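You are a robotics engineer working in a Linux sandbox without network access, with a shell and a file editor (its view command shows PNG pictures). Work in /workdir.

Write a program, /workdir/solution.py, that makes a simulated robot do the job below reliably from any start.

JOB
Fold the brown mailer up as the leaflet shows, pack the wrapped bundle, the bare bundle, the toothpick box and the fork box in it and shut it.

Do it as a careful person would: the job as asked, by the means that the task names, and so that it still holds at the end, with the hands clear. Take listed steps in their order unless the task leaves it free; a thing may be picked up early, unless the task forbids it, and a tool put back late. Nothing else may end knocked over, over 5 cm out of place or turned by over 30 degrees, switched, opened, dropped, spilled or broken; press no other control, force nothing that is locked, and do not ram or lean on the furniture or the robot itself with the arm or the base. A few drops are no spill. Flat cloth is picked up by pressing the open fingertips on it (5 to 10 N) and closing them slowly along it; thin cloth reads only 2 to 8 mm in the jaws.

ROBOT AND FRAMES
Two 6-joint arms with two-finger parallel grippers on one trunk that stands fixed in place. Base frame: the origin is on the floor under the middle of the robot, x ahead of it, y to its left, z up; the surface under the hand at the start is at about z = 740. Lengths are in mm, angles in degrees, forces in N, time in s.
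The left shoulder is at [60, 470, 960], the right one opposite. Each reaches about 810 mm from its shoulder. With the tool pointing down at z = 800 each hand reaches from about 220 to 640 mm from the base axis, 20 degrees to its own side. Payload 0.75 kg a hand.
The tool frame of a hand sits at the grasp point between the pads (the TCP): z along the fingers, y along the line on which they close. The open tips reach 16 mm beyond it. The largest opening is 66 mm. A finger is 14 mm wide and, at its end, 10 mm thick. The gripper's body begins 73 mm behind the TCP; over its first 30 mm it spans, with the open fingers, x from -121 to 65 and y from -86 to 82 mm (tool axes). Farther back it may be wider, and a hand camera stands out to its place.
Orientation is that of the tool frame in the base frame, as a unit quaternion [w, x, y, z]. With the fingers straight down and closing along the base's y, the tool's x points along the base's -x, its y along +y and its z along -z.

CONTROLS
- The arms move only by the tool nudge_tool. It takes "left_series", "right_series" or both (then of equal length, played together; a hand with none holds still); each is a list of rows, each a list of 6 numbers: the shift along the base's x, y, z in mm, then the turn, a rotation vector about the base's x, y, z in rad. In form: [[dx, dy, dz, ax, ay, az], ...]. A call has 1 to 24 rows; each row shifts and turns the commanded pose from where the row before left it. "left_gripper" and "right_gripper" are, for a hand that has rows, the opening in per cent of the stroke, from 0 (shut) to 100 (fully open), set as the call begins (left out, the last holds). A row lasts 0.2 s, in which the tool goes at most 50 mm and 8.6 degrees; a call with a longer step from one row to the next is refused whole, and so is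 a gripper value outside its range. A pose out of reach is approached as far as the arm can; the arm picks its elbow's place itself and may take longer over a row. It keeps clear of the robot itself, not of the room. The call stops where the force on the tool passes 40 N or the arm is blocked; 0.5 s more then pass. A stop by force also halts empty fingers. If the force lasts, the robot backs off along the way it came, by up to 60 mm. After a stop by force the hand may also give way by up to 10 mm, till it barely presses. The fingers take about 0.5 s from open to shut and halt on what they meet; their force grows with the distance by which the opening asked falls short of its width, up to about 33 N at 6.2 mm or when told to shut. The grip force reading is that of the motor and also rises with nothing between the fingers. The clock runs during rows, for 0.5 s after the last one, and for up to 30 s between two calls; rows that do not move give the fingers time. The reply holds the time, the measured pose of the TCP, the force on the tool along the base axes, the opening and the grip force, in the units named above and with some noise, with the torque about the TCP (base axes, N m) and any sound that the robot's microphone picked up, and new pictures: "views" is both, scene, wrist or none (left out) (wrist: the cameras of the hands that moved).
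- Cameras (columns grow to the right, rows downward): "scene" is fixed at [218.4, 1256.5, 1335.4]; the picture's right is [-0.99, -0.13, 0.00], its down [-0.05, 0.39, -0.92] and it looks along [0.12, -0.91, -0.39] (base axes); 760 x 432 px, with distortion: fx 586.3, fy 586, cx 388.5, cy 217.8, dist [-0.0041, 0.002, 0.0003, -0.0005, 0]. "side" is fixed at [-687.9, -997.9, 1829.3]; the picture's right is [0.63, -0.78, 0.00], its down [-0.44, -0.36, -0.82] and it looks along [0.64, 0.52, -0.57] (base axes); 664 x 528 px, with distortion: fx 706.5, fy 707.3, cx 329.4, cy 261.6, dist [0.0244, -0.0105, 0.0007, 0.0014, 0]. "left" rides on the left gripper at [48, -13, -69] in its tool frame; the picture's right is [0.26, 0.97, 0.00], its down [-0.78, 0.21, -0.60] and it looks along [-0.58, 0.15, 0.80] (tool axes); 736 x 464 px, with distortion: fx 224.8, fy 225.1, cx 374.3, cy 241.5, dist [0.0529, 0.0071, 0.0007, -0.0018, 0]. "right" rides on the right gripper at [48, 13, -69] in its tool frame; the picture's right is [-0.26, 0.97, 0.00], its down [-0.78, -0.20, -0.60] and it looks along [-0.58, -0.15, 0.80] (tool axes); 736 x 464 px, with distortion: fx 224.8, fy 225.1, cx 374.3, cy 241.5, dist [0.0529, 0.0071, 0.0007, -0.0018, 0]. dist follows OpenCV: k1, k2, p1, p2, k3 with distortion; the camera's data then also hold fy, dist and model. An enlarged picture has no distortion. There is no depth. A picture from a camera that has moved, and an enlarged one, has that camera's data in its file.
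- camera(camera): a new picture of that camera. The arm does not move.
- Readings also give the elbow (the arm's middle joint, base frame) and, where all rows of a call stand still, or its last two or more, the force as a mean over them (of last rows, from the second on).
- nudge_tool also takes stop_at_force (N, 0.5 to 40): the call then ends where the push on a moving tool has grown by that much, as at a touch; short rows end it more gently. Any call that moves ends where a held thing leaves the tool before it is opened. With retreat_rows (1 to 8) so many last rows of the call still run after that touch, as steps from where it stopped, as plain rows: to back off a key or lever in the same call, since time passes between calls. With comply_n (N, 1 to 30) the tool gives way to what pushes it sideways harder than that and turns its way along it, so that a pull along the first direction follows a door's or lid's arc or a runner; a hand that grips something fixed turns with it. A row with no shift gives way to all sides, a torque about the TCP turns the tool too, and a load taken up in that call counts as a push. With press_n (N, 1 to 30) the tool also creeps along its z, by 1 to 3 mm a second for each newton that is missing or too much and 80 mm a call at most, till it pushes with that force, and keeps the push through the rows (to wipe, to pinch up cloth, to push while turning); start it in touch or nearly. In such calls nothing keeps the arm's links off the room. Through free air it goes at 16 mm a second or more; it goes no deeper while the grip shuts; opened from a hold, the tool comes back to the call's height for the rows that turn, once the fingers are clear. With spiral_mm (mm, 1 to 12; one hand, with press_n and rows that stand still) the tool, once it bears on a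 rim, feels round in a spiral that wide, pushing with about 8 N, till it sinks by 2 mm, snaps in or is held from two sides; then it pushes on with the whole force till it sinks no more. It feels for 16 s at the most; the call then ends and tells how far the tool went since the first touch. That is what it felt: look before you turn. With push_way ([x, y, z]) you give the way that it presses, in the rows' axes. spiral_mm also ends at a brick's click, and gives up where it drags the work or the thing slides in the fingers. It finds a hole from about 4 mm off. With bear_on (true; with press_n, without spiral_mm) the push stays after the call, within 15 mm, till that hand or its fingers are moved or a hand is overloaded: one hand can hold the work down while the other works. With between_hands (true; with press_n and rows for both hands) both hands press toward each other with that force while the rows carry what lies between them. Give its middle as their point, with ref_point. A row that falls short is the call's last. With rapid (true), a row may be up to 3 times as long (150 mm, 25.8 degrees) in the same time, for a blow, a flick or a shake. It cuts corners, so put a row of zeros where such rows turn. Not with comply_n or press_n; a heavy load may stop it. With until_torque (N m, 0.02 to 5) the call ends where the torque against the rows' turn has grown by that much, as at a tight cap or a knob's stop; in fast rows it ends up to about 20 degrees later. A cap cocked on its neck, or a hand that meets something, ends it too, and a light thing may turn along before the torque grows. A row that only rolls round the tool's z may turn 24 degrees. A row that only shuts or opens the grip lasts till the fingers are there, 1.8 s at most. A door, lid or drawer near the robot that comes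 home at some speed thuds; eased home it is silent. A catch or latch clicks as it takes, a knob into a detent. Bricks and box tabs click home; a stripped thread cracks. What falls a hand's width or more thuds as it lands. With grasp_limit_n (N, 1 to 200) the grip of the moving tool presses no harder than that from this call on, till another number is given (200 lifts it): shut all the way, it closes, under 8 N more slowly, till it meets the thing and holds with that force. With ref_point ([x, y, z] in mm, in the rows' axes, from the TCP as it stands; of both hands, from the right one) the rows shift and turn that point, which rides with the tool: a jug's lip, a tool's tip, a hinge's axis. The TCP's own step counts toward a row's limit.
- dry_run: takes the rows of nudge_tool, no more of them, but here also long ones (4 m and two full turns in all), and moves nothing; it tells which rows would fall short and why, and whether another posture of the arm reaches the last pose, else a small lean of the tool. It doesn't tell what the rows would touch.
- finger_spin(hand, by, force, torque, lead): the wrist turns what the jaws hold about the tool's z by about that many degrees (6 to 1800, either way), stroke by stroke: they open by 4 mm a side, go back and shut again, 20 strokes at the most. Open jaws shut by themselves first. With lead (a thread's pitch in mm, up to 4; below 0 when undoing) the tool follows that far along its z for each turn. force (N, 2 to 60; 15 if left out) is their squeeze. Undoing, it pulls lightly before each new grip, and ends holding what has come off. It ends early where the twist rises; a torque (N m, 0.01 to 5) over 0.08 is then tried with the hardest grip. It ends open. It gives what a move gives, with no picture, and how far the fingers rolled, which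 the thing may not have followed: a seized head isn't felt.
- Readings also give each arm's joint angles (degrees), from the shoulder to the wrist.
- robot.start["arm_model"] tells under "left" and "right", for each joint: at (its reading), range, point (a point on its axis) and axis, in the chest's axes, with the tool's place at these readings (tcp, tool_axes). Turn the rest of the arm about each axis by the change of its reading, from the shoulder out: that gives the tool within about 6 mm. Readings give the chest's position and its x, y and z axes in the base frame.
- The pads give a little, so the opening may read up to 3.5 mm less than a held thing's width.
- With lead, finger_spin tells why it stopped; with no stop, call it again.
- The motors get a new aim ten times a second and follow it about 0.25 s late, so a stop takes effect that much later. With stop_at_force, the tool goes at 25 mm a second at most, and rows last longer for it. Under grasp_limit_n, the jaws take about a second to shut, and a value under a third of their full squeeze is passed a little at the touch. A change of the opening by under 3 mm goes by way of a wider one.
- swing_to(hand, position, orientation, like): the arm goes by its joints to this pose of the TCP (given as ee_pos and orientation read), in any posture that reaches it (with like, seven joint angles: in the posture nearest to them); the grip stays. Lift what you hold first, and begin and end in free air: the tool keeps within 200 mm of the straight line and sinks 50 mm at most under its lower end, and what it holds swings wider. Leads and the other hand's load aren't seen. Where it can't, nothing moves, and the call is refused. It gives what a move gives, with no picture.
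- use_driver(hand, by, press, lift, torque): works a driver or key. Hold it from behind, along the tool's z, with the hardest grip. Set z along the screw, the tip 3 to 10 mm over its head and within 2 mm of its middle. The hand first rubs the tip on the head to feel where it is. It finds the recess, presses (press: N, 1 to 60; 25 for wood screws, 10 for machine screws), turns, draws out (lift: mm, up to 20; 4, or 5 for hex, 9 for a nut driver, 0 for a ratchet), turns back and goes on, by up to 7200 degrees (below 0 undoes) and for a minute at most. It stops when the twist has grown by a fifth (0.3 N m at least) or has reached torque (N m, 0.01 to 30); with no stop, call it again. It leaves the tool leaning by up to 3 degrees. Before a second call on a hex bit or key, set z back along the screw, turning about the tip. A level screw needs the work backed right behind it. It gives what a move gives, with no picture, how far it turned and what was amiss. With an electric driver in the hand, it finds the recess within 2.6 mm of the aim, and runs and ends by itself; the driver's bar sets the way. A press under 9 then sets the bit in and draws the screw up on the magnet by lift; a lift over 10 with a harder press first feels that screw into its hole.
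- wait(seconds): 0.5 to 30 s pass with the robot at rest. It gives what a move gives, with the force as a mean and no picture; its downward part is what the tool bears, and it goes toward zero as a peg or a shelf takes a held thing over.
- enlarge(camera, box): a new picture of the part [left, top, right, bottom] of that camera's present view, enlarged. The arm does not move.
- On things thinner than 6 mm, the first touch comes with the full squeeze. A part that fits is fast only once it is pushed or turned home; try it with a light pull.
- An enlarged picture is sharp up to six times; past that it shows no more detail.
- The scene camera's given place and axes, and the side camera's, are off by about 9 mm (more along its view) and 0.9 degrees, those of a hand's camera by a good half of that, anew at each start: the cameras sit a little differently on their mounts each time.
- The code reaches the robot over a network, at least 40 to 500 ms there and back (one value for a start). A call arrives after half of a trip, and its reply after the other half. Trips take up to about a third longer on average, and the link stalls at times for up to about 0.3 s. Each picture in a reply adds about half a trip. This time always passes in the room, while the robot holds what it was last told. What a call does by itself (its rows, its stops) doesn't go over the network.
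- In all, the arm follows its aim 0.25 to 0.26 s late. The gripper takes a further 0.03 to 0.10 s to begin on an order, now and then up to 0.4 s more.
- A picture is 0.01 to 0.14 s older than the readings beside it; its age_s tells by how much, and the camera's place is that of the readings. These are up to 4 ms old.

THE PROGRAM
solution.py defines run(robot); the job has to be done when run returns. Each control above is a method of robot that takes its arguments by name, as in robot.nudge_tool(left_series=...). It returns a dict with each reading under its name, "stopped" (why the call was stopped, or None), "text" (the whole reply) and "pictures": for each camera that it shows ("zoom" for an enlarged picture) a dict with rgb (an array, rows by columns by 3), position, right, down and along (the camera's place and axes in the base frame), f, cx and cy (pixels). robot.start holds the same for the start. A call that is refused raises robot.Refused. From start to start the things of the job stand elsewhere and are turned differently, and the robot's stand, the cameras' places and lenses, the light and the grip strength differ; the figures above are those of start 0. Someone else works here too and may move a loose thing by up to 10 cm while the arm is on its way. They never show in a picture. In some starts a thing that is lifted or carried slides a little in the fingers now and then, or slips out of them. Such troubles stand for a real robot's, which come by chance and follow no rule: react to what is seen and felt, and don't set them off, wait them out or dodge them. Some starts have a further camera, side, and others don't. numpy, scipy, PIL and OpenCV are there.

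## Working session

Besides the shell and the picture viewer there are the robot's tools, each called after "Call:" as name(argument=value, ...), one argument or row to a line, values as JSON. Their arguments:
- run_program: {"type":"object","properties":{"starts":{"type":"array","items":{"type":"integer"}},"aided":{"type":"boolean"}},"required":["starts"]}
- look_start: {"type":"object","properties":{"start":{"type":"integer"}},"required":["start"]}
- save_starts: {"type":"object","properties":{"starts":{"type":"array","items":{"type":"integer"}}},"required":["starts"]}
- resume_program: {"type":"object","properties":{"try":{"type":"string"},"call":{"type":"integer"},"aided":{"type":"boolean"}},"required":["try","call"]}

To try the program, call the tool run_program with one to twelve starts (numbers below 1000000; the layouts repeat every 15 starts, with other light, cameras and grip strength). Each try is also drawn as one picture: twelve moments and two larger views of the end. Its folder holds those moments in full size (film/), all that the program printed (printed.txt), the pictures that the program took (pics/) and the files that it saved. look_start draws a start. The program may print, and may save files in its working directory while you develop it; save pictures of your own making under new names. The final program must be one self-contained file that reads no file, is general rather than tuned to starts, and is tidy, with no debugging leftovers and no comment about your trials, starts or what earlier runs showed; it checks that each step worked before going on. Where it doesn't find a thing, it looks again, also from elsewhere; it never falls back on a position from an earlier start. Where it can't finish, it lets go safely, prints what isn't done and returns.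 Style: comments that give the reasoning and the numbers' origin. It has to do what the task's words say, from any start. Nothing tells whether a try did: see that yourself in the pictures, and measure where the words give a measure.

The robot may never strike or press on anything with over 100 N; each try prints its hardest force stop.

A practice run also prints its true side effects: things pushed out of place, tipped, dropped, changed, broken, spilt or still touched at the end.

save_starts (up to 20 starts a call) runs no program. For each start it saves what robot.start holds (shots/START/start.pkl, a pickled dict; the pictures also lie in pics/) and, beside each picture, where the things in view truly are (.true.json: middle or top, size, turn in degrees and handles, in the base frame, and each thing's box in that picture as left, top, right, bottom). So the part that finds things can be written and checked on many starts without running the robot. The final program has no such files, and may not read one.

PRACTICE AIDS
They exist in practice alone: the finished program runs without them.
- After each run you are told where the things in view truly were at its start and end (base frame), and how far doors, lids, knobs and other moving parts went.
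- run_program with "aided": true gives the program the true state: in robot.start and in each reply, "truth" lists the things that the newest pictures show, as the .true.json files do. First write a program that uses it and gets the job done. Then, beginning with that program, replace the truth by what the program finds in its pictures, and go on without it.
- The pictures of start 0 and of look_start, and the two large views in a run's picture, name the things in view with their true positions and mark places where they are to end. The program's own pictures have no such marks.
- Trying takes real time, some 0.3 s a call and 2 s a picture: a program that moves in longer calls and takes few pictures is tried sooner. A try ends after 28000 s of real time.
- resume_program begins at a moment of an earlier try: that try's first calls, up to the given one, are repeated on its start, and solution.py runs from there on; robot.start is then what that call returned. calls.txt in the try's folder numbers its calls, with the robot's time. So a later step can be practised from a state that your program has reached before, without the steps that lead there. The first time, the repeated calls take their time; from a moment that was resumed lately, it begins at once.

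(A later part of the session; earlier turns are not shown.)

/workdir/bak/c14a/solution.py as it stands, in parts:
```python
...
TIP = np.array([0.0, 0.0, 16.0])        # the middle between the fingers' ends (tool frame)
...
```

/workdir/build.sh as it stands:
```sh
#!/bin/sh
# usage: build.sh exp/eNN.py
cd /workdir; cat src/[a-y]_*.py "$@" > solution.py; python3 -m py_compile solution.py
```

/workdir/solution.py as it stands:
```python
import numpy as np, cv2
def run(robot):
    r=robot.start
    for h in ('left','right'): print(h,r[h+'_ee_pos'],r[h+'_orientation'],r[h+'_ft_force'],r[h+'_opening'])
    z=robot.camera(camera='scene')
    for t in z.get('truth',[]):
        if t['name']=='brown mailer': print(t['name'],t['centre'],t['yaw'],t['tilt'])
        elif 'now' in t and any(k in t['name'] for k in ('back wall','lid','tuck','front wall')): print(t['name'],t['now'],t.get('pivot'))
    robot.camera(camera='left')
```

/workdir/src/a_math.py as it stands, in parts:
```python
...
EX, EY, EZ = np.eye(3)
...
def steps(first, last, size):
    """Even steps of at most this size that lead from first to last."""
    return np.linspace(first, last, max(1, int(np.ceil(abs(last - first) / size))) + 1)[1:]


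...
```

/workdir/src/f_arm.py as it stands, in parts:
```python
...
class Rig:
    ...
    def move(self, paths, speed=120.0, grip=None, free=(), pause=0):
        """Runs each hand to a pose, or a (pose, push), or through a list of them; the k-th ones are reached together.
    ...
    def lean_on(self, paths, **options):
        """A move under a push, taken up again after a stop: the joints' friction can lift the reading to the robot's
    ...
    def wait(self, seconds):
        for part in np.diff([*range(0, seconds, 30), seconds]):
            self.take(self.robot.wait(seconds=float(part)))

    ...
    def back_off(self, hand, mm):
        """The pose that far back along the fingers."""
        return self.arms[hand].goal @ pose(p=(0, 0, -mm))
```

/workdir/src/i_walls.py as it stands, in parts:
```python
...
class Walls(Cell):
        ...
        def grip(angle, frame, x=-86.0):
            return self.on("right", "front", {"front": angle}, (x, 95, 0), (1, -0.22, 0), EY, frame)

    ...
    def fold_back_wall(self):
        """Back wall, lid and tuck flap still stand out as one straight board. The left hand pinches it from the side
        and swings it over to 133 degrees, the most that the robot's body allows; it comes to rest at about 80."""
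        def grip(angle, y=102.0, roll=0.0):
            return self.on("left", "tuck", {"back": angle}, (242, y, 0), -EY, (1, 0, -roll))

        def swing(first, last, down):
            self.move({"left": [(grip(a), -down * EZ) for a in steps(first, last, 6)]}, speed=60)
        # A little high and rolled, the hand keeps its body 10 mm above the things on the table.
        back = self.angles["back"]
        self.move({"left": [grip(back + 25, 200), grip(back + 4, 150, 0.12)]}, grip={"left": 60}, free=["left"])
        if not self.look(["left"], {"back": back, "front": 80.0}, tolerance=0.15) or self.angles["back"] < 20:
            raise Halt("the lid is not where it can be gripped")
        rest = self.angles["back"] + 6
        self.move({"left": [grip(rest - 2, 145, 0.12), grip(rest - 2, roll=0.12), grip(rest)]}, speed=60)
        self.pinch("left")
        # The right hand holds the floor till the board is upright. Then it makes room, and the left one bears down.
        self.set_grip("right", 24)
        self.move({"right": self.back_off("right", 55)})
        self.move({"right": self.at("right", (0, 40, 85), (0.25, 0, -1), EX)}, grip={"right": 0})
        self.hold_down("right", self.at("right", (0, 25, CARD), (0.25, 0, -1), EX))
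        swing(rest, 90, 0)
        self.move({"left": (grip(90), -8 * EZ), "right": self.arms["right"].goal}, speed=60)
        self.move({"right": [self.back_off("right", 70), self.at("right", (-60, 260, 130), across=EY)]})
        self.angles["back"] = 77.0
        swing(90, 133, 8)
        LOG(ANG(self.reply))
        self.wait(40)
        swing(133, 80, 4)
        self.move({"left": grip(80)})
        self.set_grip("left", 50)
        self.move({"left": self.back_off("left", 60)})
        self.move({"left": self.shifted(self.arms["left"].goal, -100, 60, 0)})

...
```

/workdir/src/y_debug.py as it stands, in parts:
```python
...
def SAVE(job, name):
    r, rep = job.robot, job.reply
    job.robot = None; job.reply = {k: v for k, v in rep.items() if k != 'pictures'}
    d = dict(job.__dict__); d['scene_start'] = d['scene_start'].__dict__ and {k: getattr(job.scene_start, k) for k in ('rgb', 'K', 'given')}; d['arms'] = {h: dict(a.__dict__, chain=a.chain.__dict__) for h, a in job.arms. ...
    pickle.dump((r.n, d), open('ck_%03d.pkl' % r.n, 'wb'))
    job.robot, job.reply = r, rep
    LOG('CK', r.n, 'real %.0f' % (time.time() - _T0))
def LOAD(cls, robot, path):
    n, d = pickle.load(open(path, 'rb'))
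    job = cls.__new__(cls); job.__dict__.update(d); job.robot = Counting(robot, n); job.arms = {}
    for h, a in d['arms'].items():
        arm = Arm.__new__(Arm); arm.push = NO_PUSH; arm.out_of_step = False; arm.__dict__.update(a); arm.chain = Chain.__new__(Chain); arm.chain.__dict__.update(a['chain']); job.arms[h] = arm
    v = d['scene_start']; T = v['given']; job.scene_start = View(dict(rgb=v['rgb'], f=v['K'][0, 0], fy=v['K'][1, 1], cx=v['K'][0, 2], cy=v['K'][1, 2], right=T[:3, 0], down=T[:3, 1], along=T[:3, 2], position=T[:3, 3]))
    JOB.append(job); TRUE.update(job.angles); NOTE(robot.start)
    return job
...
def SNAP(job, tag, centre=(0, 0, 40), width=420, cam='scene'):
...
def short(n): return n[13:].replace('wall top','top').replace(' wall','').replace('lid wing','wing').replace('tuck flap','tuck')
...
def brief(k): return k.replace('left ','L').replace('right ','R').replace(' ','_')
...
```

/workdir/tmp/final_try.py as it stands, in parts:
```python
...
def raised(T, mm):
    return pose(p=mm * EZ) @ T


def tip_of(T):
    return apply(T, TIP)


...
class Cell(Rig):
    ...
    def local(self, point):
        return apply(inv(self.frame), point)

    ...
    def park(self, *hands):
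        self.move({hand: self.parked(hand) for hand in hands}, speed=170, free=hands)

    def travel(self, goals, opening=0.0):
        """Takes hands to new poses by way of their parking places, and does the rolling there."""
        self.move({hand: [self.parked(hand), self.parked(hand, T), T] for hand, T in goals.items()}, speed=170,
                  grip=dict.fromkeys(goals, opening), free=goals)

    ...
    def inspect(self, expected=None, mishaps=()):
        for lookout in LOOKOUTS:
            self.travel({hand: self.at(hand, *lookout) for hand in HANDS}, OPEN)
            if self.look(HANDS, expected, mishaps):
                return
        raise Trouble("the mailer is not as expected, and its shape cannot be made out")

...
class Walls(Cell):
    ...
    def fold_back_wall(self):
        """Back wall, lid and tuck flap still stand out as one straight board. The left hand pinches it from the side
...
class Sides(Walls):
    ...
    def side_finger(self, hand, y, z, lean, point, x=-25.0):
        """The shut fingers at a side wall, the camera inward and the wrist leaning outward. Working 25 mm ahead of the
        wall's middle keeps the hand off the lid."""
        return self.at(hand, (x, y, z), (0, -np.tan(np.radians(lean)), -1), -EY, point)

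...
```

```bash
cd /workdir && cp bak/c14a/solution.py solution.py; cat src/j_sides.py; tail -32 runs/086_start349/log.txt | cut -c1-220
```

```text
# ---------------------------------------------------------------------------
# Ears and side walls
# ---------------------------------------------------------------------------
HEEL = np.array([-PAD_X, 0, TIP[2]])    # the shut fingers' end, at its edge away from the camera
CROOK = np.array([-PAD_X, 0, LEDGE])    # the nook under the fingers' ledge on that side


class Sides(Walls):
    def hold_floor(self, hand, y=35.0):
        T = self.at(hand, (-3, y, CARD), (0.25, -0.1, -1), EX)
        self.travel({hand: raised(T, 85)})
        self.hold_down(hand, T, 20.0)

    def leave_floor(self, hand):
        T = self.arms[hand].goal
        self.move({hand: [T, raised(T, 85)]}, speed=90)
        self.park(hand)

    def ear_finger(self, hand, wall, angle, gap=0.0):
        """The shut fingers' end against the outer face of an ear that stands at this angle: half way up, and 36 mm
        from its crease. At the back the hand comes from the side, as the lid towers over that ear."""
        along = (0.15, -0.1 - angle / 700, -1) if wall == "front" else (0.2, -1.05 - angle / 900, -1)
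        R = self.at(hand, (0, 0, 0), along)[:3, :3]
        name = f"{hand} {wall} ear"
        ear = panel_poses(self.frame, {**self.angles, name: angle})[name]
        stout = np.abs(ear[:3, 2] @ R[:, :2]) @ (PAD_X, PAD_Y)
        x = (HALF_DEPTH + 29) * (-1 if wall == "front" else 1)
        return pose(R, apply(ear, (x, SIDE[hand] * (EAR_Y + 36), -CARD / 2 - stout - gap)) - R @ TIP)

    def fold_ears(self, hand):
        """An ear's crease stops at 140 degrees. From 134 it springs back to 80."""
        self.park(hand)
        self.hold_floor(other(hand))
        for wall in ("front", "back"):
            rest = self.angles[f"{hand} {wall} ear"]
            if rest > UPRIGHT:
                continue
            first = self.ear_finger(hand, wall, rest, 12)
            self.travel({hand: first @ pose(p=(0, 0, -70))})
            self.move({hand: first}, speed=80)
            self.move({hand: [self.ear_finger(hand, wall, a) for a in steps(rest, 134, 12)]}, speed=50)
            LOG(hand, wall, ANG(self.reply))
            self.wait(10)
            self.move({hand: [self.ear_finger(hand, wall, a) for a in steps(134, 62, 12)]}, speed=50)
            self.move({hand: self.back_off(hand, 70)}, speed=90)
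        self.park(hand)
        self.leave_floor(other(hand))

    def make_ears(self, hand):
        ears = f"{hand} front ear", f"{hand} back ear"
        self.until(partial(self.stand, *ears), partial(self.fold_ears, hand), dict.fromkeys(ears, 80.0))

    def raise_side(self, hand):
        """Lifts a side flap, which is still one straight board, to 45 degrees."""
        s, rest = SIDE[hand], self.angles[f"{hand} outer"]
        if rest > 6:
            self.travel({hand: self.at(hand, (0, 271, 100), across=-EY)}, STRIDE)
        else:
            # The fingers come down over the flap and sweep outward, which clears a thing that lies close to its edge.
            self.travel({hand: self.at(hand, (0, 240, 40), across=-EY)}, STRIDE)
            self.move({hand: [self.at(hand, (0, y, 10), across=-EY) for y in (240, 282)]}, speed=50)
        crease = self.frame @ pose(rot(EZ, -90 * s), s * HALF_LENGTH * EY)
        self.lift_edge(hand, crease, INNER_END + TAB - HALF_LENGTH, rest, max(45, rest + 7), 4)
        if rest < 20 and not self.shows(hand, {f"{hand} outer": 36.0, f"{hand} top": 10.0, f"{hand} inner": 10.0}):
            raise Halt("the side flap has slipped off the fingers")
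        self.set_grip(hand, 0)
        LOG("45", ANG(self.reply))

    def side_finger(self, hand, y, z, lean, point, x=-25.0):
        """The shut fingers at a side wall, the camera inward and the wrist leaning outward. Working 25 mm ahead of the
        wall's middle keeps the hand off the lid."""
        return self.at(hand, (x, y, z), (0, -np.tan(np.radians(lean)), -1), -EY, point)

    def on_inner_wall(self, hand, angle, radius, push, z=64.0):
        """Pushes the inner wall, turned in by this angle from upright, that far from its crease at the height z."""
        c, s = np.cos(np.radians(angle)), np.sin(np.radians(angle))
        place = 135 - radius * s + CARD / 2 * c, z + radius * c + CARD / 2 * s
        T = self.side_finger(hand, *place, 38, FACE if angle < 52 else HEEL)
        return T, push * self.frame[:3, :3] @ (0, -SIDE[hand] * c, -s)

    def roll_side(self, hand):
        """Stands the flap against the ears and rolls its inner wall over them, down to where it jams on its hem."""
        radius, path = INNER_END - HALF_LENGTH - 10, []
        for s in steps(0, 1, 0.2):
            angle = np.radians(45 + 45 * s)
            y, z = HALF_LENGTH + CARD / 2 + radius * np.cos(angle), radius * np.sin(angle)
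            path.append(self.side_finger(hand, y, z, 24 + 14 * s, FACE, -25 * s))
        self.move({hand: path}, speed=70)
        LOG("up", ANG(self.reply))
        # The lever shortens so that the fingers stay on the wall, and the push grows to match.
        over, down = ((20, 45, 0), (40, 42, 2), (65, 34, 4), (90, 29, 6)), ((110, 26, 8), (125, 25, 9), (140, 25, 10))
        self.move({hand: [self.on_inner_wall(hand, *stage, z=61) for stage in over]}, speed=40)
        LOG("over", ANG(self.reply))
        self.move({hand: [self.on_inner_wall(hand, *stage) for stage in down]}, speed=30)
        LOG("down", ANG(self.reply))

    def hook_side(self, hand):
        """The tabs only reach their slots when the hem is pressed down while the inner wall is held out against the
        ears. One hook does both: the ledge bears on the hem with 28 N, and the fingers swing upright and beyond,
        pulling 15 N. Card creeps under load, hence the waits. Both tabs click as they take."""
        holder = other(hand)
        held = self.arms[holder].goal
        for lean in (38, 30, 23, 17, 12, 7, 2, -2, -6, -9, -12, -14) + (-16,) * 9:
            y, z = np.interp(lean, (0, 38), (123, 133)), np.interp(lean, (-16, 38), (58, 66))
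            pull, press = np.interp(lean, (10, 38), (15, 0)), np.interp(lean, (0, 38), (28, 20))
            T, force = self.side_finger(hand, y, z, lean, CROOK), self.frame[:3, :3] @ (0, SIDE[hand] * pull, -press)
            self.lean_on({hand: (T, force), holder: (held, -20 * EZ - 0.6 * force * (1, 1, 0))}, speed=20)
            self.wait(4)
            if lean in (38, 12, -6, -16): LOG(lean, self.local(apply(self.arms[hand].pose, CROOK)), np.round(self.arms[hand].force).astype(int), ANG(self.reply))
            # Lower than 52 mm, the ledge has slid off the hem.
            if self.clicks >= 2 or self.local(apply(self.arms[hand].pose, CROOK))[2] < 52:
                break
        self.lean_on({hand: (T, force / 3), holder: (held, -20 * EZ)}, speed=20)
        return force

    def lock_side(self, hand):
        self.clicks = 0
        for _ in range(4):
            force = self.hook_side(hand)
            if self.clicks >= 2:
                break
            self.lean_on({hand: [(self.side_finger(hand, 124, 74, 5, CROOK), force * (0.5, 0.5, 0)),
                                 self.on_inner_wall(hand, 145, 25, 9)]}, speed=30)
            LOG("again", ANG(self.reply))
        way_out = ((120, 66, -6, CROOK), (118, 80, 3, CROOK), (118, 76, 3, TIP))
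        self.move({hand: [self.side_finger(hand, *stage) for stage in way_out]}, speed=60)
        if self.clicks >= 2:
            LOG("locked", ANG(self.reply))
            # The hem is left with a ridge on its inner side, on which a wing could catch; this presses it level.
            T = self.side_finger(hand, 128.5, 60, -5, TIP, -15)
            self.lean_on({hand: [raised(T, 12), T, (T, -20 * EZ)]}, speed=30)
            self.wait(12)
            LOG("hem", self.local(tip_of(self.arms[hand].pose)), ANG(self.reply))
            self.lean_on({hand: T}, speed=30)
        self.move({hand: self.side_finger(hand, 135, 125, 3, CROOK, -35)}, speed=60)

    def fold_side(self, hand):
        self.park(hand)
        self.hold_floor(other(hand), 80)
        self.raise_side(hand)
        self.roll_side(hand)
        self.lock_side(hand)
        self.park(hand)
        self.leave_floor(other(hand))

    def make_side(self, hand):
        """A side that is not locked springs back to well under 84 degrees. A locked one also squares its neighbours."""
        locked = {f"{hand} outer": 89.5, f"{hand} top": 84.0, f"{hand} inner": 95.0, "front": 83.5, "back": 83.5,
                  f"{hand} front ear": 89.5, f"{hand} back ear": 89.5}
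        self.until(lambda: self.angles[f"{hand} outer"] > 84, partial(self.fold_side, hand), locked)
LOOK #28 0.002 [383.3 49.1] -0.4 err [0.1 -0.3] 0.0 | | 381,49,742/0/0
CK 28 real 96
butt 1.38 2.70
lift -0.46 back=4 | 383,47,745/0/4
LOOK #47 0.029 [386.5 50.8] -0.2 back=33/32 rock=33/-99 | front=1 back=32 lid=1 | 391,47,772/0/33
pinch 2.90 front=25 back=28 | 389,47,768/0/28
CK 58 real 350
  #59 t=196.1 L [124.5 207.5 161.6] err [-78.8 57.5 46.4] F [-1 -1 3] op 59.6 R [-60.4 -93.4 32.8] err [0.4 1.6 1.3] F [6 8 -6] op 2.7 Louter=1 front=78 back=30 | 359,48,743/4/2
  #60 t=199.6 L [203.4 150.0 113.9] err [0.0 0.0 -1.2] F [-11 3 7] op 59.6 R [-60.6 -93.3 33.3] err [0.2 1.7 1.8] F [4 7 -5] op 2.7 | 359,48,744/4/2
LOOK #62 0.025 [361.0 50.6] 4.2 err [-0.5 1.9] 0.2 front=81/78 back=28/30 | 
  #63 t=204.2 L [210.6 101.9 105.7] err [1.2 -0.1 -1.1] F [13 -2 -10] op 59.6 R [-60.9 -92.9 34.2] err [0.1 1.8 2.7] F [3 6 -5] op 2.7 front=77 lid=0 | 359,48,744/4/3
  #64 t=206.1 L [210.1 101.9 106.2] err [0.6 -0.1 -0.6] F [14 -2 -4] op 2.0 R [-61.0 -92.9 34.5] err [0.0 1.8 3.0] F [3 4 -5] op 2.7 lid=1
pinch 2.00 
  #65 t=207.8 L [210.1 102.0 106.5] err [0.6 -0.0 -0.3] F [13 -2 -4] op 2.0 R [-60.0 -93.2 34.9] err [1.0 1.5 3.4] F [4 7 -4] op 23.6 | 359,48,742/4/0
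  #66 t=209.1 L [210.0 101.9 106.8] err [0.5 -0.1 0.0] F [11 -2 -4] op 2.0 R [-70.0 -106.1 83.3] err [0.4 0.3 -1.1] F [6 11 -5] op 23.6 
  #67 t=213.9 L [209.8 101.8 107.9] err [0.3 -0.2 1.1] F [8 -2 -2] op 2.0 R [-0.0 -39.6 86.6] err [-0.0 0.4 1.6] F [-7 -16 0] back=34
  #68 t=215.2 L [209.8 101.7 108.2] err [0.4 -0.3 1.4] F [8 -2 -8] op 2.0 R [0.5 -23.0 29.9] err [0.5 2.0 1.9] F [-6 -13 3] 
  #69 t=218.0 L [209.2 100.8 108.4] err [-0.2 -1.2 1.6] F [6 -2 -8] op 2.0 R [0.4 -21.9 5.2] err [0.4 3.1 2.2] F [5 6 14] back=35 tuck=-1 | 359,48,741/4/0
  #70 t=223.7 L [92.5 100.8 184.4] err [37.7 -1.2 -3.6] F [12 -5 -8] op 2.0 R [-0.3 -22.0 5.2] err [-0.3 3.0 2.2] F [4 5 15] back=74 lid=7
  #71 t=225.6 L [56.3 100.7 188.1] err [1.6 -1.3 0.1] F [12 -6 -7] op 2.0 R [-0.4 -22.0 5.2] err [-0.4 3.0 2.2] F [4 6 14] back=85 | 358,48,741/4/0
  #72 t=227.3 L [55.0 100.7 188.6] err [0.2 -1.3 0.6] F [5 -4 0] op 2.0 R [-0.5 -22.0 5.4] err [-0.5 3.0 2.4] F [-9 -18 6] 
  #73 t=232.9 L [54.5 101.2 188.6] err [-0.3 -0.8 0.6] F [4 -3 1] op 2.0 R [-60.2 -258.9 128.7] err [-0.2 1.1 -1.3] F [8 10 -2] | 357,48,741/4/0
  #74 t=238.6 L [-73.7 100.8 134.1] err [-1.4 -1.2 -3.3] F [3 -2 8] op 2.0 R [-60.7 -260.4 129.0] err [-0.7 -0.4 -1.0] F [5 7 -3] tuck=-4 | 361,49,741/4/0

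  #77 t=285.7 L [68.4 103.1 188.3] err [-18.8 1.1 3.0] F [-7 1 12] op 2.0 R [-59.6 -260.4 132.9] err [0.4 -0.4 2.9] F [2 2 -2] Louter=0 back=87 lid=2 tuck=-3 | 364,50,742/4/0
  #78 t=287.0 L [87.8 103.0 186.3] err [0.6 1.0 1.0] F [-7 1 9] op 2.0 R [-59.6 -260.4 133.0] err [0.4 -0.4 3.0] F [1 2 -2] back=82 lid=1 | 365,50,742/4/0
  #79 t=288.2 L [88.6 103.4 186.1] err [1.4 1.4 0.8] F [-8 0 5] op 2.0 R [-59.6 -260.4 133.1] err [0.4 -0.4 3.1] F [2 2 -1] | 364,50,741/4/0
  #80 t=290.9 L [88.8 103.3 186.1] err [1.7 1.3 0.8] F [-3 0 1] op 49.5 R [-59.6 -260.1 133.5] err [0.4 -0.1 3.5] F [0 2 -2] back=77 tuck=-1
  #81 t=292.2 L [87.9 161.9 185.1] err [0.8 -0.1 -0.2] F [9 -2 -8] op 49.5 R [-59.6 -260.1 133.6] err [0.4 -0.1 3.6] F [2 2 -1] 
  #82 t=293.9 L [-11.0 221.7 185.0] err [1.9 -0.3 -0.3] F [7 -1 -10] op 49.5 R [-59.6 -260.1 133.6] err [0.4 -0.1 3.6] F [2 1 -1] 
LOOK #87 0.003 [366.8 51.1] 4.2 err [0.7 0.3] 0.1 front=76/77 back=77/77 rock=0/-99 | 
CK 87 real 558
```

```bash
cd /workdir && for d in runs/082_* runs/084_*; do echo -n "$(basename $d | cut -c10-) "; grep -E "^LOOK.*front=[0-9]+/[0-9]+ back=[0-9]+/[0-9]+ rock" $d/log.txt | tail -1 | cut -c1-110; done; grep -hE "^(locked|hem)" runs/084_*/log.txt | cut -c1-150 | head -50
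```

```text
319 LOOK #87 0.017 [367.2 48.8] 4.2 err [0.4 -0.3] 0.1 front=77/77 back=77/77 rock=0/-99 | back=77 lid=1 tuck=-2 |
320 LOOK #87 0.009 [368.0 36.5] 5.0 err [0.8 0.0] 0.0 front=76/77 back=78/77 rock=0/-99 | back=77 lid=1 tuck=-1 | 
321 LOOK #88 0.011 [375.7 -0.1] 5.1 err [0.9 0.3] -0.3 front=76/76 back=78/78 rock=0/-99 | back=78 Router=0 lid=1 
322 LOOK #88 0.012 [371.3 13.0] 4.8 err [0.6 -0.3] -0.0 front=78/77 back=77/77 rock=0/-99 | back=77 lid=1 tuck=-1 
323 LOOK #88 0.008 [362.3 24.9] 3.7 err [0.6 0.1] -0.0 front=78/77 back=76/76 rock=0/-99 | Louter=1 back=76 lid=1 
324 LOOK #87 0.003 [385.8 38.1] 5.1 err [1.3 0.3] -0.2 front=75/76 back=79/78 rock=0/-99 | back=78 lid=0 Lback_ear
325 LOOK #87 0.012 [367.0 54.3] 4.9 err [0.5 -0.6] -0.1 front=77/77 back=77/76 rock=0/-99 | back=76 lid=1 tuck=-1 
326 LOOK #87 0.007 [367.2 31.6] 4.2 err [1.2 1.0] 0.0 front=76/77 back=77/77 rock=0/-99 | Louter=1 back=77 lid=1 t
327 LOOK #88 0.005 [375.4 25.8] 5.0 err [1.5 0.6] -0.0 front=76/77 back=78/77 rock=0/-99 | Louter=1 back=77 lid=1 
328 LOOK #88 0.011 [377.7 8.0] 5.1 err [1.0 -0.0] -0.0 front=75/76 back=78/78 rock=0/-99 | Rback_ear=-1 Louter=1 L
329 LOOK #88 0.011 [367.4 15.2] 4.0 err [0.6 -0.3] 0.1 front=77/77 back=77/77 rock=0/-99 | Louter=1 back=77 lid=0 
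330 331 LOOK #87 0.018 [366.8 32.3] 4.4 err [0.6 0.3] 0.2 front=77/76 back=78/78 rock=0/-99 | back=78 lid=1 tuck=-1 | 
332 LOOK #88 0.017 [374.3 18.1] 4.8 err [0.9 0.3] 0.1 front=76/77 back=78/78 rock=0/-99 | Louter=1 back=78 lid=1 t
333 LOOK #88 0.009 [367.3 17.3] 4.2 err [0.4 -0.1] -0.0 front=76/76 back=77/77 rock=0/-99 | Router=0 back=77 lid=1
334 LOOK #87 0.011 [363.6 48.9] 4.0 err [0.8 -0.4] 0.1 front=77/77 back=76/76 rock=0/-99 | Louter=1 back=76 lid=1 
335 LOOK #87 0.006 [372.2 34.2] 5.0 err [0.1 0.1] -0.0 front=77/77 back=77/77 rock=0/-99 | Louter=1 back=77 lid=1 
336 LOOK #88 0.008 [369.4 0.8] 5.1 err [1.0 0.5] -0.4 front=75/76 back=78/78 rock=0/-99 | Louter=1 front=76 back=7
337 LOOK #88 0.012 [367.9 15.8] 4.3 err [0.8 0.1] 0.0 front=77/77 back=77/77 rock=0/-99 | Louter=1 back=77 lid=1 t
338 LOOK #88 0.007 [362.8 25.5] 3.6 err [0.9 -0.3] -0.0 front=76/77 back=77/77 rock=0/-99 | back=77 lid=1 tuck=-1 
339 LOOK #87 0.017 [379.1 32.0] 5.1 err [0.9 0.0] 0.1 front=76/76 back=78/78 rock=0/-99 | back=78 Router=0 lid=1 t
340 LOOK #87 0.019 [369.9 52.3] 4.7 err [1.3 -2.4] -0.0 front=76/77 back=77/77 rock=0/-99 | back=77 lid=0 tuck=-1 
341 LOOK #87 0.022 [375.2 32.3] 5.0 err [1.5 0.9] 0.2 front=76/77 back=78/77 rock=0/-99 | Louter=1 back=77 lid=1 t
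342 LOOK #87 0.014 [377.5 26.9] 4.6 err [1.0 -0.3] 0.2 front=75/76 back=78/78 rock=0/-99 | back=78 Louter=1 lid=1 
locked Rtop=80
hem [-13.1 -131.3 59.0] Rtop=82 Rinner=97
locked Ltop=86
hem [-13.4 131.7 59.7] Ltop=88 Linner=91 | 366,31,741/4/0
locked Rtop=79
hem [-13.5 -130.6 59.1] Rtop=83 Rinner=97
locked Ltop=83 Linner=96
hem [-15.0 131.6 59.6] Ltop=88 Linner=91 | 367,20,741/4/0
locked Rtop=79 Rfront_ear=89 Rinner=100 Rback_ear=89 front=83 back=83 | 357,17,741/5/0
hem [-13.2 -130.9 57.9] Rtop=83 Rinner=96
locked Ltop=84 Linner=95 | 354,16,741/4/0
hem [-14.3 131.5 59.4] Ltop=90 Linner=90 | 354,17,741/4/0
locked Rtop=80 | 360,48,741/5/0
hem [-15.7 -131.9 60.1] Rtop=83 Rinner=96
locked Ltop=87
hem [-12.8 131.2 60.1] Ltop=89 Linner=90
locked front=83 back=83 Rtop=79 Rinner=100 Rback_ear=89
hem [-14.6 -131.3 58.6] Rtop=83 Rinner=96
locked Linner=93 | 368,35,741/5/0
hem [-13.1 130.3 58.9] Ltop=88 Linner=91
locked Router=90 Rtop=80 Rinner=100 Rback_ear=89 front=83 back=83 | 364,0,741/6/0
hem [-12.7 -132.3 58.8] Rtop=88 Rinner=93
locked Louter=90 Ltop=85 Linner=94
hem [-15.2 132.2 58.3] Ltop=89 Linner=90 | 363,-1,741/5/0
locked Rtop=79 Router=90 Rinner=100 front=83 back=83
hem [-12.5 -131.4 59.1] Rtop=82 Rinner=97
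locked Ltop=84 Linner=95 | 355,12,741/4/0
hem [-13.1 130.5 59.5] Ltop=90 Linner=90 | 355,13,741/4/0
locked Rfront_ear=89 Router=90 Rtop=79 Rinner=100 front=83 Rback_ear=89 back=83 | 354,24,741/4/0
hem [-11.4 -131.4 59.7] Rtop=86 Rinner=93
locked Linner=94
hem [-15.5 131.2 59.0] Ltop=91 Linner=89
locked Rtop=80
hem [-12.6 -133.5 58.5] Rtop=82 Rinner=98
locked Ltop=87 Linner=92 | 375,27,741/5/0
hem [-15.0 129.2 58.4] Ltop=90 Linner=90
locked Rtop=80
hem [-13.7 -131.4 59.6] Rtop=82 Rinner=97
locked Louter=90 Ltop=86 Linner=94
hem [-15.5 131.4 59.1] Ltop=88 Linner=91 | 364,53,741/5/0
locked Rtop=79 Rinner=100 front=83 back=83
hem [-14.8 -132.4 59.6] Rtop=82 Rinner=98 | 374,30,741/5/0
locked Ltop=84
hem [-16.1 133.5 58.8] Ltop=88 Linner=91
locked Rtop=80
hem [-17.4 -130.7 58.7] Rtop=81 Rinner=98 | 375,31,741/5/0
locked Ltop=83 Linner=96
hem [-13.0 131.4 58.9] Ltop=88 Linner=91 | 375,31,741/4/0
```

```bash
cd /workdir && cat src/k_pack.py
```

```text
# ---------------------------------------------------------------------------
# Packing
# ---------------------------------------------------------------------------
# For each thing: where its middle ends (X, Y), the level it lies on, and how far the hand leans back to keep
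# its body off the upright lid. The bundles lie side by side and the boxes on them, clear of tuck flap and wings.
PLACES = ((33, 0, CARD, 30), (-2, 0, CARD, 13), (15, 58, CARD + 20, 22), (15, -45, CARD + 20, 22))
# A carried thing's middle (X, Z): 35 mm clear of the walls, as it may slide and tilt in the jaws.
CARRY_X, CARRY_Z = -15.0, 105.0
# A thing's true pose matches with a quality of 0.6 to 0.95, a wrong one with under 0.2.
SURE = 0.4


class Packer(Sides):
    def within(self, points, margin=0.0):
        """Which points are over the mailer's floor."""
        return (np.abs(self.local(points)[..., :2]) < (HALF_DEPTH + margin, HALF_LENGTH)).all(-1)

    def seek(self, thing):
        """Looks down on the table, first on the thing's own side and then from other places."""
        for x, y in ((390, 370), (310, 300), (470, 440), (330, 520)):
            for hand in (thing.hand, other(thing.hand)):
                above = hand_pose((x, SIDE[hand] * y, TABLE + 235), -EZ, -EX)
                self.move({hand: above}, speed=170, grip={hand: OPEN}, free=[hand])
                T, quality = find_thing(thing, self.hand_view(hand), TABLE)
                LOG("seek", thing.name, hand, quality, THING_ERR(self, thing, T))
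                if quality > SURE and not self.within(T[:3, 3]):
                    return T
        return None

    def grasp(self, T):
        """The hand across a thing's middle with its fingertips 3 mm over the table, and the way along the thing.
        The camera is toward the robot. Far out the hand leans back to reach."""
        way = T[:3, 0] * np.sign(T[0, 0])
        lean = np.radians(np.interp(T[0, 3], (400, 600), (0, 18)))
        return hand_pose(T[:3, 3] - (7 - PAD_X * np.sin(lean)) * EZ, np.tan(lean) * way - EZ, -way), way

    def pick(self, hand, thing, T):
        """Comes down on the thing in two steps with a look at each, and starts over if it has been moved.
        Returns its pose in the tool frame, or None if it is not in the jaws."""
        step, opening = 0, thing.size[1] + 22
        for _ in range(6):
            G, way = self.grasp(T)
            back, up = ((min(60, T[0, 3] - 290), 105), (0, 38))[step]
            self.move({hand: pose(p=up * EZ - back * way) @ G}, grip={hand: opening}, free=[hand], pause=1)
            seen, quality = find_thing(thing, self.hand_view(hand), TABLE, T)
            LOG(" look", step, quality, THING_ERR(self, thing, seen))
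            if quality < SURE + 0.05:
                return None
            moved, T = np.linalg.norm(seen[:3, 3] - T[:3, 3]), seen
            step = step + 1 if moved < (30, 8)[step] else 0
            if step == 2:
                break
        else:
            return None
        # The fingers feel for the table, so that they take the thing's whole height.
        G = self.grasp(T)[0]
        self.move({hand: [raised(G, 22), G, (G, -5 * EZ), (G, -1.5 * EZ)]}, speed=50)
        self.set_grip(hand, 0)
        LOG(" gripped", (inv(self.arms[hand].pose) @ T)[:3, 3], self.arms[hand].opening, THING_ERR(self, thing, T))
        if not self.holds(hand, thing):
            self.set_grip(hand, opening)
            return None
        return inv(self.arms[hand].pose) @ T

    def holds(self, hand, thing):
        """The pads give, so the opening reads up to 3.5 mm less than the thing's width."""
        return abs(self.arms[hand].opening - thing.size[1] + 1.5) < 3.5

    def in_jaws(self, hand, thing, held):
        """The thing's pose in the tool frame, measured anew: it may have slid. The fingers can hide its markings."""
        view, tool = self.hand_view(hand), self.arms[hand].pose
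        match = Match(thing, view, [tool @ held], 18)
        T = match.refine(tool @ held, IN_JAWS)
        LOG(" in jaws", match.quality(T, False), (inv(tool) @ T)[:3, 3], np.degrees(untwist(inv(tool @ held) @ T)[4]), THING_ERR(self, thing, T))
        return inv(tool) @ T if match.quality(T, marks=False) > 0.55 else held

    def carrying(self, hand, held, x, y, z, lean=12):
        """The hand's pose that puts the thing along the mailer's Y with its middle there, camera outward."""
        R = self.at(hand, (0, 0, 0), (np.tan(np.radians(lean)), 0, -1), EY)[:3, :3]
        return pose(R, apply(self.frame, (x, y, z))) @ pose(np.diag(np.sign(np.diag(held)[:3]))) @ inv(held)

    def route(self, hand, thing, held):
        """From where the hand grips the thing to above the table beside the mailer. The thing goes low, where a slip
        does no harm, and turns only once its ends sweep 35 mm clear of the lid's wing."""
        G, side = self.arms[hand].goal, max(275, WING_END + 35 + thing.size[0] / 2)
        outward = SIDE[hand] * max(0, side - abs(self.local(tip_of(G))[1]))
        return [G, raised(G, 45), self.shifted(G, 0, outward, 45),
                *(self.carrying(hand, held, CARRY_X - 10, SIDE[hand] * side, z) for z in (60, CARRY_Z))]

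    def put(self, hand, thing, held, place, route):
        x, y, level, lean = place
        self.move({hand: route[1]}, speed=60)
        self.move({hand: route[2:] + [self.carrying(hand, held, CARRY_X, y, z) for z in (CARRY_Z, 85)]},
                  speed=130, free=[hand])
        held = self.in_jaws(hand, thing, held)
        # The thing comes down till its near edge, or the finger there, is 1 to 2 mm from what it is to lie on.
        # It tips flat from there when the jaws open.
        s, c = np.sin(np.radians(lean)), np.cos(np.radians(lean))
        width, height = thing.size[1:] / 2
        z = level + max(width * s + height * c + 2, (width + PAD_Y + 3) * s + (TIP[2] - held[2, 3]) * c + 1)
        x += width * c - height * s - width
        stages = ((CARRY_X, y, 80), (x - 6, y, z + 8, lean - 3), (x, y, z, lean))
        self.move({hand: [self.carrying(hand, held, *stage) for stage in stages]}, speed=60)
        self.let_go(hand, thing)

    def let_go(self, hand, thing):
        self.set_grip(hand, thing.size[1] + 6)
        self.move({hand: self.back_off(hand, 25)}, speed=40)

    def put_back(self, hand, thing, held, route):
        """Lays a thing down where it was taken, by the way it came."""
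        tip = tip_of(self.arms[hand].pose)
        path = [*route[:0:-1], raised(route[0], 3)]
        if np.linalg.norm(tip - tip_of(route[0])) < 60:
            path = path[-2:]
        elif tip[2] > TABLE + 65 or self.within(tip):
            path.insert(0, self.carrying(hand, held, CARRY_X, self.local(tip)[1], CARRY_Z))
        else:
            path = path[1:]
        for T in path:
            self.lean_on({hand: T}, speed=80)
        self.let_go(hand, thing)

    def lies_inside(self, hand, thing, place):
        """Looks into the mailer, then at the mailer itself, and tells whether the thing lies in it."""
        x, y, level, _ = place
        guesses = [self.frame @ pose(rot(EZ, yaw), (x, y, level + thing.size[2] / 2)) for yaw in (90, -90)]
        for spot in ((-30, 45 + SIDE[hand] * y, 115), (-45, 75 + SIDE[hand] * y, 150)):
            self.move({hand: self.at(hand, spot, (0.2, 0, -1), EY)}, grip={hand: thing.size[1] + 6})
            view = self.hand_view(hand)
            T, quality = max((find_thing(thing, view, TABLE + level, guess) for guess in guesses),
                             key=lambda found: found[1])
            if quality > SURE:
                break
        self.inspect()
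        LOG(" placed", quality, None if T is None else (inv(self.frame) @ T)[:3, 3], THING_ERR(self, thing, T))
        return quality > SURE and self.within(thing.edges(T), 5).all()

    def fetch(self, hand, thing, T, place):
        """Takes a thing into the mailer, and tells whether it may have got there."""
        route = None
        try:
            held = self.pick(hand, thing, T)
            if held is None:
                self.move({hand: raised(self.arms[hand].goal, 60)})
                return False
            route = self.route(hand, thing, held)
            self.put(hand, thing, held, place, route)
        except Trouble as trouble:
            print(f"Carrying the {thing.name} broke off:", trouble)
            LOG("HALT", trouble, self.local(tip_of(self.arms[hand].pose)), THING_ERR(self, thing, None))
            if route and self.holds(hand, thing):
                self.put_back(hand, thing, held, route)
            self.withdraw()
            self.inspect()
            self.travel({hand: self.at(hand, (-30, 200, 130), (0.2, 0, -1), EY)})
        return True

    def pack(self, thing, place):
        for _ in range(5):
            LOG("STEP", thing.name, "t=%.0f" % self.reply["time_s"])
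            self.park(*HANDS)
            T = self.seek(thing)
            if T is None:       # it is not on the table, so it can only be in the mailer
                hand = thing.hand
                self.travel({hand: self.at(hand, (-30, 200, 130), (0.2, 0, -1), EY)})
            else:
                hand = "left" if T[1, 3] > self.frame[1, 3] else "right"
            if (T is None or self.fetch(hand, thing, T, place)) and self.lies_inside(hand, thing, place):
                return
            if T is None:
                raise Trouble(f"the {thing.name} is nowhere to be seen")
        raise Trouble(f"the {thing.name} has not got into the mailer in 5 tries")
```

```bash
cd /workdir && python3 - <<'E'
p='src/i_walls.py'; s=open(p).read()
old=s[s.index("        def swing(first, last, down):"):s.index("        # A little high and rolled")]
new='''        def swing(first, last, share=1.0):
            """The upright board's crease pushes the floor forward with about 2.5 N, which the table's friction only
            holds under 7 N or more; the hand bears down with twice that. It takes up that push on the move, when its
            joints' friction is known. As the board leans over, less is needed."""
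            angles = steps(first, last, 6)
            downs = share * np.interp(angles, (54, 84, 96, 115, 133), (0, 16, 16, 12, 8))
            self.move({"left": [(grip(a), -down * EZ) for a, down in zip(angles, downs)]}, speed=60)
'''
s=s.replace(old,new)
s=s.replace('''        swing(rest, 90, 0)
        self.move({"left": (grip(90), -8 * EZ), "right": self.arms["right"].goal}, speed=60)
        self.move({"right": [self.back_off("right", 70), self.at("right", (-60, 260, 130), across=EY)]})
        self.angles["back"] = 77.0
        swing(90, 133, 8)
''','''        swing(rest, 90)
        LOG("90", ANG(self.reply))
        self.move({"right": self.arms["right"].goal}, speed=60)
        self.move({"right": [self.back_off("right", 70), self.at("right", (-60, 260, 130), across=EY)]})
        LOG("alone", ANG(self.reply))
        self.angles["back"] = 77.0
        swing(90, 133)
''')
s=s.replace("swing(133, 80, 4)","swing(133, 80, 0.4)")
s=s.replace("        # The right hand holds the floor till the board is upright. Then it makes room, and the left one bears down.\n","        # The right hand holds the floor till the board is upright, and then has to make room for it.\n")
open(p,'w').write(s)
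E
sed -n '/def fold_back_wall/,/def fold_long_walls/p' src/i_walls.py; grep -n "def steps" -A6 src/a_math.py; cat exp/full.py; cat tmp/show.sh
```

```text
    def fold_back_wall(self):
        """Back wall, lid and tuck flap still stand out as one straight board. The left hand pinches it from the side
        and swings it over to 133 degrees, the most that the robot's body allows; it comes to rest at about 80."""
        def grip(angle, y=102.0, roll=0.0):
            return self.on("left", "tuck", {"back": angle}, (242, y, 0), -EY, (1, 0, -roll))

        def swing(first, last, share=1.0):
            """The upright board's crease pushes the floor forward with about 2.5 N, which the table's friction only
            holds under 7 N or more; the hand bears down with twice that. It takes up that push on the move, when its
            joints' friction is known. As the board leans over, less is needed."""
            angles = steps(first, last, 6)
            downs = share * np.interp(angles, (54, 84, 96, 115, 133), (0, 16, 16, 12, 8))
            self.move({"left": [(grip(a), -down * EZ) for a, down in zip(angles, downs)]}, speed=60)
        # A little high and rolled, the hand keeps its body 10 mm above the things on the table.
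        back = self.angles["back"]
        self.move({"left": [grip(back + 25, 200), grip(back + 4, 150, 0.12)]}, grip={"left": 60}, free=["left"])
        if not self.look(["left"], {"back": back, "front": 80.0}, tolerance=0.15) or self.angles["back"] < 20:
            raise Halt("the lid is not where it can be gripped")
        rest = self.angles["back"] + 6
        self.move({"left": [grip(rest - 2, 145, 0.12), grip(rest - 2, roll=0.12), grip(rest)]}, speed=60)
        self.pinch("left")
        # The right hand holds the floor till the board is upright, and then has to make room for it.
        self.set_grip("right", 24)
        self.move({"right": self.back_off("right", 55)})
        self.move({"right": self.at("right", (0, 40, 85), (0.25, 0, -1), EX)}, grip={"right": 0})
        self.hold_down("right", self.at("right", (0, 25, CARD), (0.25, 0, -1), EX))
        swing(rest, 90)
        LOG("90", ANG(self.reply))
        self.move({"right": self.arms["right"].goal}, speed=60)
        self.move({"right": [self.back_off("right", 70), self.at("right", (-60, 260, 130), across=EY)]})
        LOG("alone", ANG(self.reply))
        self.angles["back"] = 77.0
        swing(90, 133)
        LOG(ANG(self.reply))
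        self.wait(40)
        swing(133, 80, 0.4)
        self.move({"left": grip(80)})
        self.set_grip("left", 50)
        self.move({"left": self.back_off("left", 60)})
        self.move({"left": self.shifted(self.arms["left"].goal, -100, 60, 0)})

    def fold_long_walls(self):
125:def steps(first, last, size):
126-    """Even steps of at most this size that lead from first to last."""
127-    return np.linspace(first, last, max(1, int(np.ceil(abs(last - first) / size))) + 1)[1:]
128-
129-
130-def hand_pose(place, along, across, point=TIP):
131-    """The TCP pose with the tool's `point` at `place`, the fingers pointing `along`, the camera toward `across`."""


def go(robot):
    global Lid
    QUIET[0]=1; CHECK[0]=0; Lid=Job
    _run(Counting(robot))
    LOG('END',*[THING_ERR(JOB[0],t,None) for t in THINGS],'real %.0f'%(time.time()-_T0))
#!/bin/sh
# usage: show.sh [ids] [cols]  -> log and snaps of the newest run
cd /workdir; d=$(ls -d runs/* | tail -1); echo $d; cut -c1-${W:-420} $d/log.txt | tail -${N:-60}; grep -A12 Traceback $d/printed.txt | tail -8; python3 tmp/snaps.py $(basename $d) ${1:-all} ${2:-3} 2>/dev/null
```

```bash
cd /workdir && cat > exp/e91.py <<'E'


def FRESH(j,tag):
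    seen={}
    for c in ('scene','left','right'):
        r=j.robot.camera(camera=c)
        for t in r.get('truth',[]):
            if 'now' in t: seen[short(t['name'])]=t['now']
    LOG(tag,*['%s=%.1f'%(brief(k),seen[k]) for k in ('right outer','right top','right inner','left outer','left top','left inner','front','back') if k in seen],
        *[j.local(tip_of(a.pose)) for a in j.arms.values() if a.push.any()])
def go(robot):
    QUIET[0]=1; CHECK[0]=0
    j=LOAD(Job,robot,'/workdir/runs/086_start349/ck_058.pkl')
    j.fold_back_wall()
    j.inspect({"front": 77.0, "back": 77.0, "rock": 0.0}); SAVE(j,'')
    j.do(2,6); FRESH(j,'both locked')
    j.park('left')
    for y,lean,x,f in ((131,0,-15,20),(131,0,-15,28),(131,0,-30,24),(126,-10,-15,24)):
        T = j.side_finger('right', y, 60, lean, TIP, x)
        j.travel({'right':raised(T,30)}) if f==20 else j.move({'right':raised(T,12)},speed=40)
        j.lean_on({'right': [raised(T, 12), T, (T, -f * EZ)]}, speed=30)
        FRESH(j,'pressed %s'%((y,lean,x,f),)); j.wait(20); FRESH(j,' 20 s')
        if f==20: SNAP(j,'hem',(0,-131,55),120)
        j.lean_on({'right': [T,raised(T,12)]}, speed=30); FRESH(j,' released')
    j.wait(30); FRESH(j,'later')
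E
./build.sh exp/e91.py
```

```text
(no output)
```

Call:
resume_program(
  try="085_start349",
  call=58,
  aided=true,
)

```text
start 349: the program ran to its end; ended at 952 s after 246 calls; force stops 0; side effects: none; picture: runs/090_start349/film.png
truly, at the start (base frame, mm): brown mailer middle [379.0, 57.0, 741.0], turned -99.0 degrees; wrapped bundle middle [453.0, 364.0, 750.0], turned -85.0 degrees; brown mailer inside top [383.0, 56.0, 743.0], turned -99.0 degrees; bare bundle middle [526.0, -305.0, 750.0], turned -96.0 degrees; toothpick box middle [355.0, 470.0, 750.0], turned -35.0 degrees; fork box middle [414.0, -402.0, 750.0], turned -6.0 degrees; brown mailer left outer wall middle [406.0, 221.0, 741.0], turned to 0.0 degrees (shut 90.0, open 0.0); brown mailer left front ear middle [323.0, 226.0, 741.0], turned to -0.0 degrees (shut 90.0, open 0.0); brown mailer left wall top middle [411.0, 252.0, 741.0], turned to 0.0 degrees (shut 90.0, open 0.0); brown mailer left inner wall middle [416.0, 283.0, 741.0], turned to 0.0 degrees (shut 90.0, open 0.0); brown mailer left back ear middle [486.0, 199.0, 741.0], turned to 0.0 degrees (shut 90.0, open 0.0); brown mailer front wall middle [296.0, 70.0, 741.0], turned to -0.0 degrees (shut 90.0, open 0.0); brown mailer right wall top middle [347.0, -138.0, 741.0], turned to 0.0 degrees (shut 90.0, open 0.0); brown mailer right outer wall middle [352.0, -107.0, 741.0], turned to 0.0 degrees (shut 90.0, open 0.0); brown mailer right inner wall middle [342.0, -169.0, 741.0], turned to 0.0 degrees (shut 90.0, open 0.0); brown mailer back wall middle [462.0, 43.0, 741.0], turned to -0.0 degrees (shut 90.0, open 0.0)
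truly, at the end (base frame, mm): brown mailer middle [364.0, 44.0, 741.0], turned -85.0 degrees; wrapped bundle middle [453.0, 364.0, 750.0], turned -85.0 degrees; brown mailer inside top [368.0, 44.0, 743.0], turned -85.0 degrees; bare bundle middle [526.0, -305.0, 750.0], turned -96.0 degrees; toothpick box middle [355.0, 470.0, 750.0], turned -35.0 degrees; fork box middle [414.0, -402.0, 750.0], turned -6.0 degrees; brown mailer right wall top middle [375.0, -90.0, 798.0], turned to 91.6 degrees (shut 90.0, open 0.0); brown mailer right inner wall middle [375.0, -86.0, 770.0], turned to 87.6 degrees (shut 90.0, open 0.0); brown mailer right outer wall middle [375.0, -93.0, 770.0], turned to 89.5 degrees (shut 90.0, open 0.0); brown mailer right front ear middle [341.0, -93.0, 771.0], turned to 89.4 degrees (shut 90.0, open 0.0); brown mailer right back ear middle [409.0, -87.0, 771.0], turned to 89.4 degrees (shut 90.0, open 0.0); brown mailer right lid wing middle [442.0, -97.0, 853.0], turned to 0.1 degrees (shut 90.0, open 0.0); brown mailer lid middle [430.0, 49.0, 852.0], turned to 0.3 degrees (shut 90.0, open 0.0); brown mailer front wall middle [306.0, 39.0, 770.0], turned to 84.5 degrees (shut 90.0, open 0.0); brown mailer left wall top middle [353.0, 177.0, 799.0], turned to 90.1 degrees (shut 90.0, open 0.0); brown mailer back wall middle [422.0, 48.0, 770.0], turned to 84.5 degrees (shut 90.0, open 0.0)
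truly, parts that move: brown mailer left outer wall turns from 90 (shut) to 0 (open) degrees: 0 at the start, 0 to 89.8 on the way, 89.5 at the end; brown mailer left front ear turns from 90 (shut) to 0 (open) degrees: -0 at the start, -0 to 134.4 on the way, 89.4 at the end; brown mailer left wall top turns from 90 (shut) to 0 (open) degrees: 0 at the start, -0.1 to 92.6 on the way, 90.1 at the end; brown mailer left inner wall turns from 90 (shut) to 0 (open) degrees: 0 at the start, 0 to 108.4 on the way, 89 at the end; brown mailer left back ear turns from 90 (shut) to 0 (open) degrees: 0 at the start, 0 to 137.6 on the way, 89.4 at the end; brown mailer front wall turns from 90 (shut) to 0 (open) degrees: -0 at the start, -0 to 130.6 on the way, 84.5 at the end; brown mailer right wall top turns from 90 (shut) to 0 (open) degrees: 0 at the start, -0.1 to 92.8 on the way, 91.6 at the end; brown mailer right outer wall turns from 90 (shut) to 0 (open) degrees: 0 at the start, 0 to 89.9 on the way, 89.5 at the end
```

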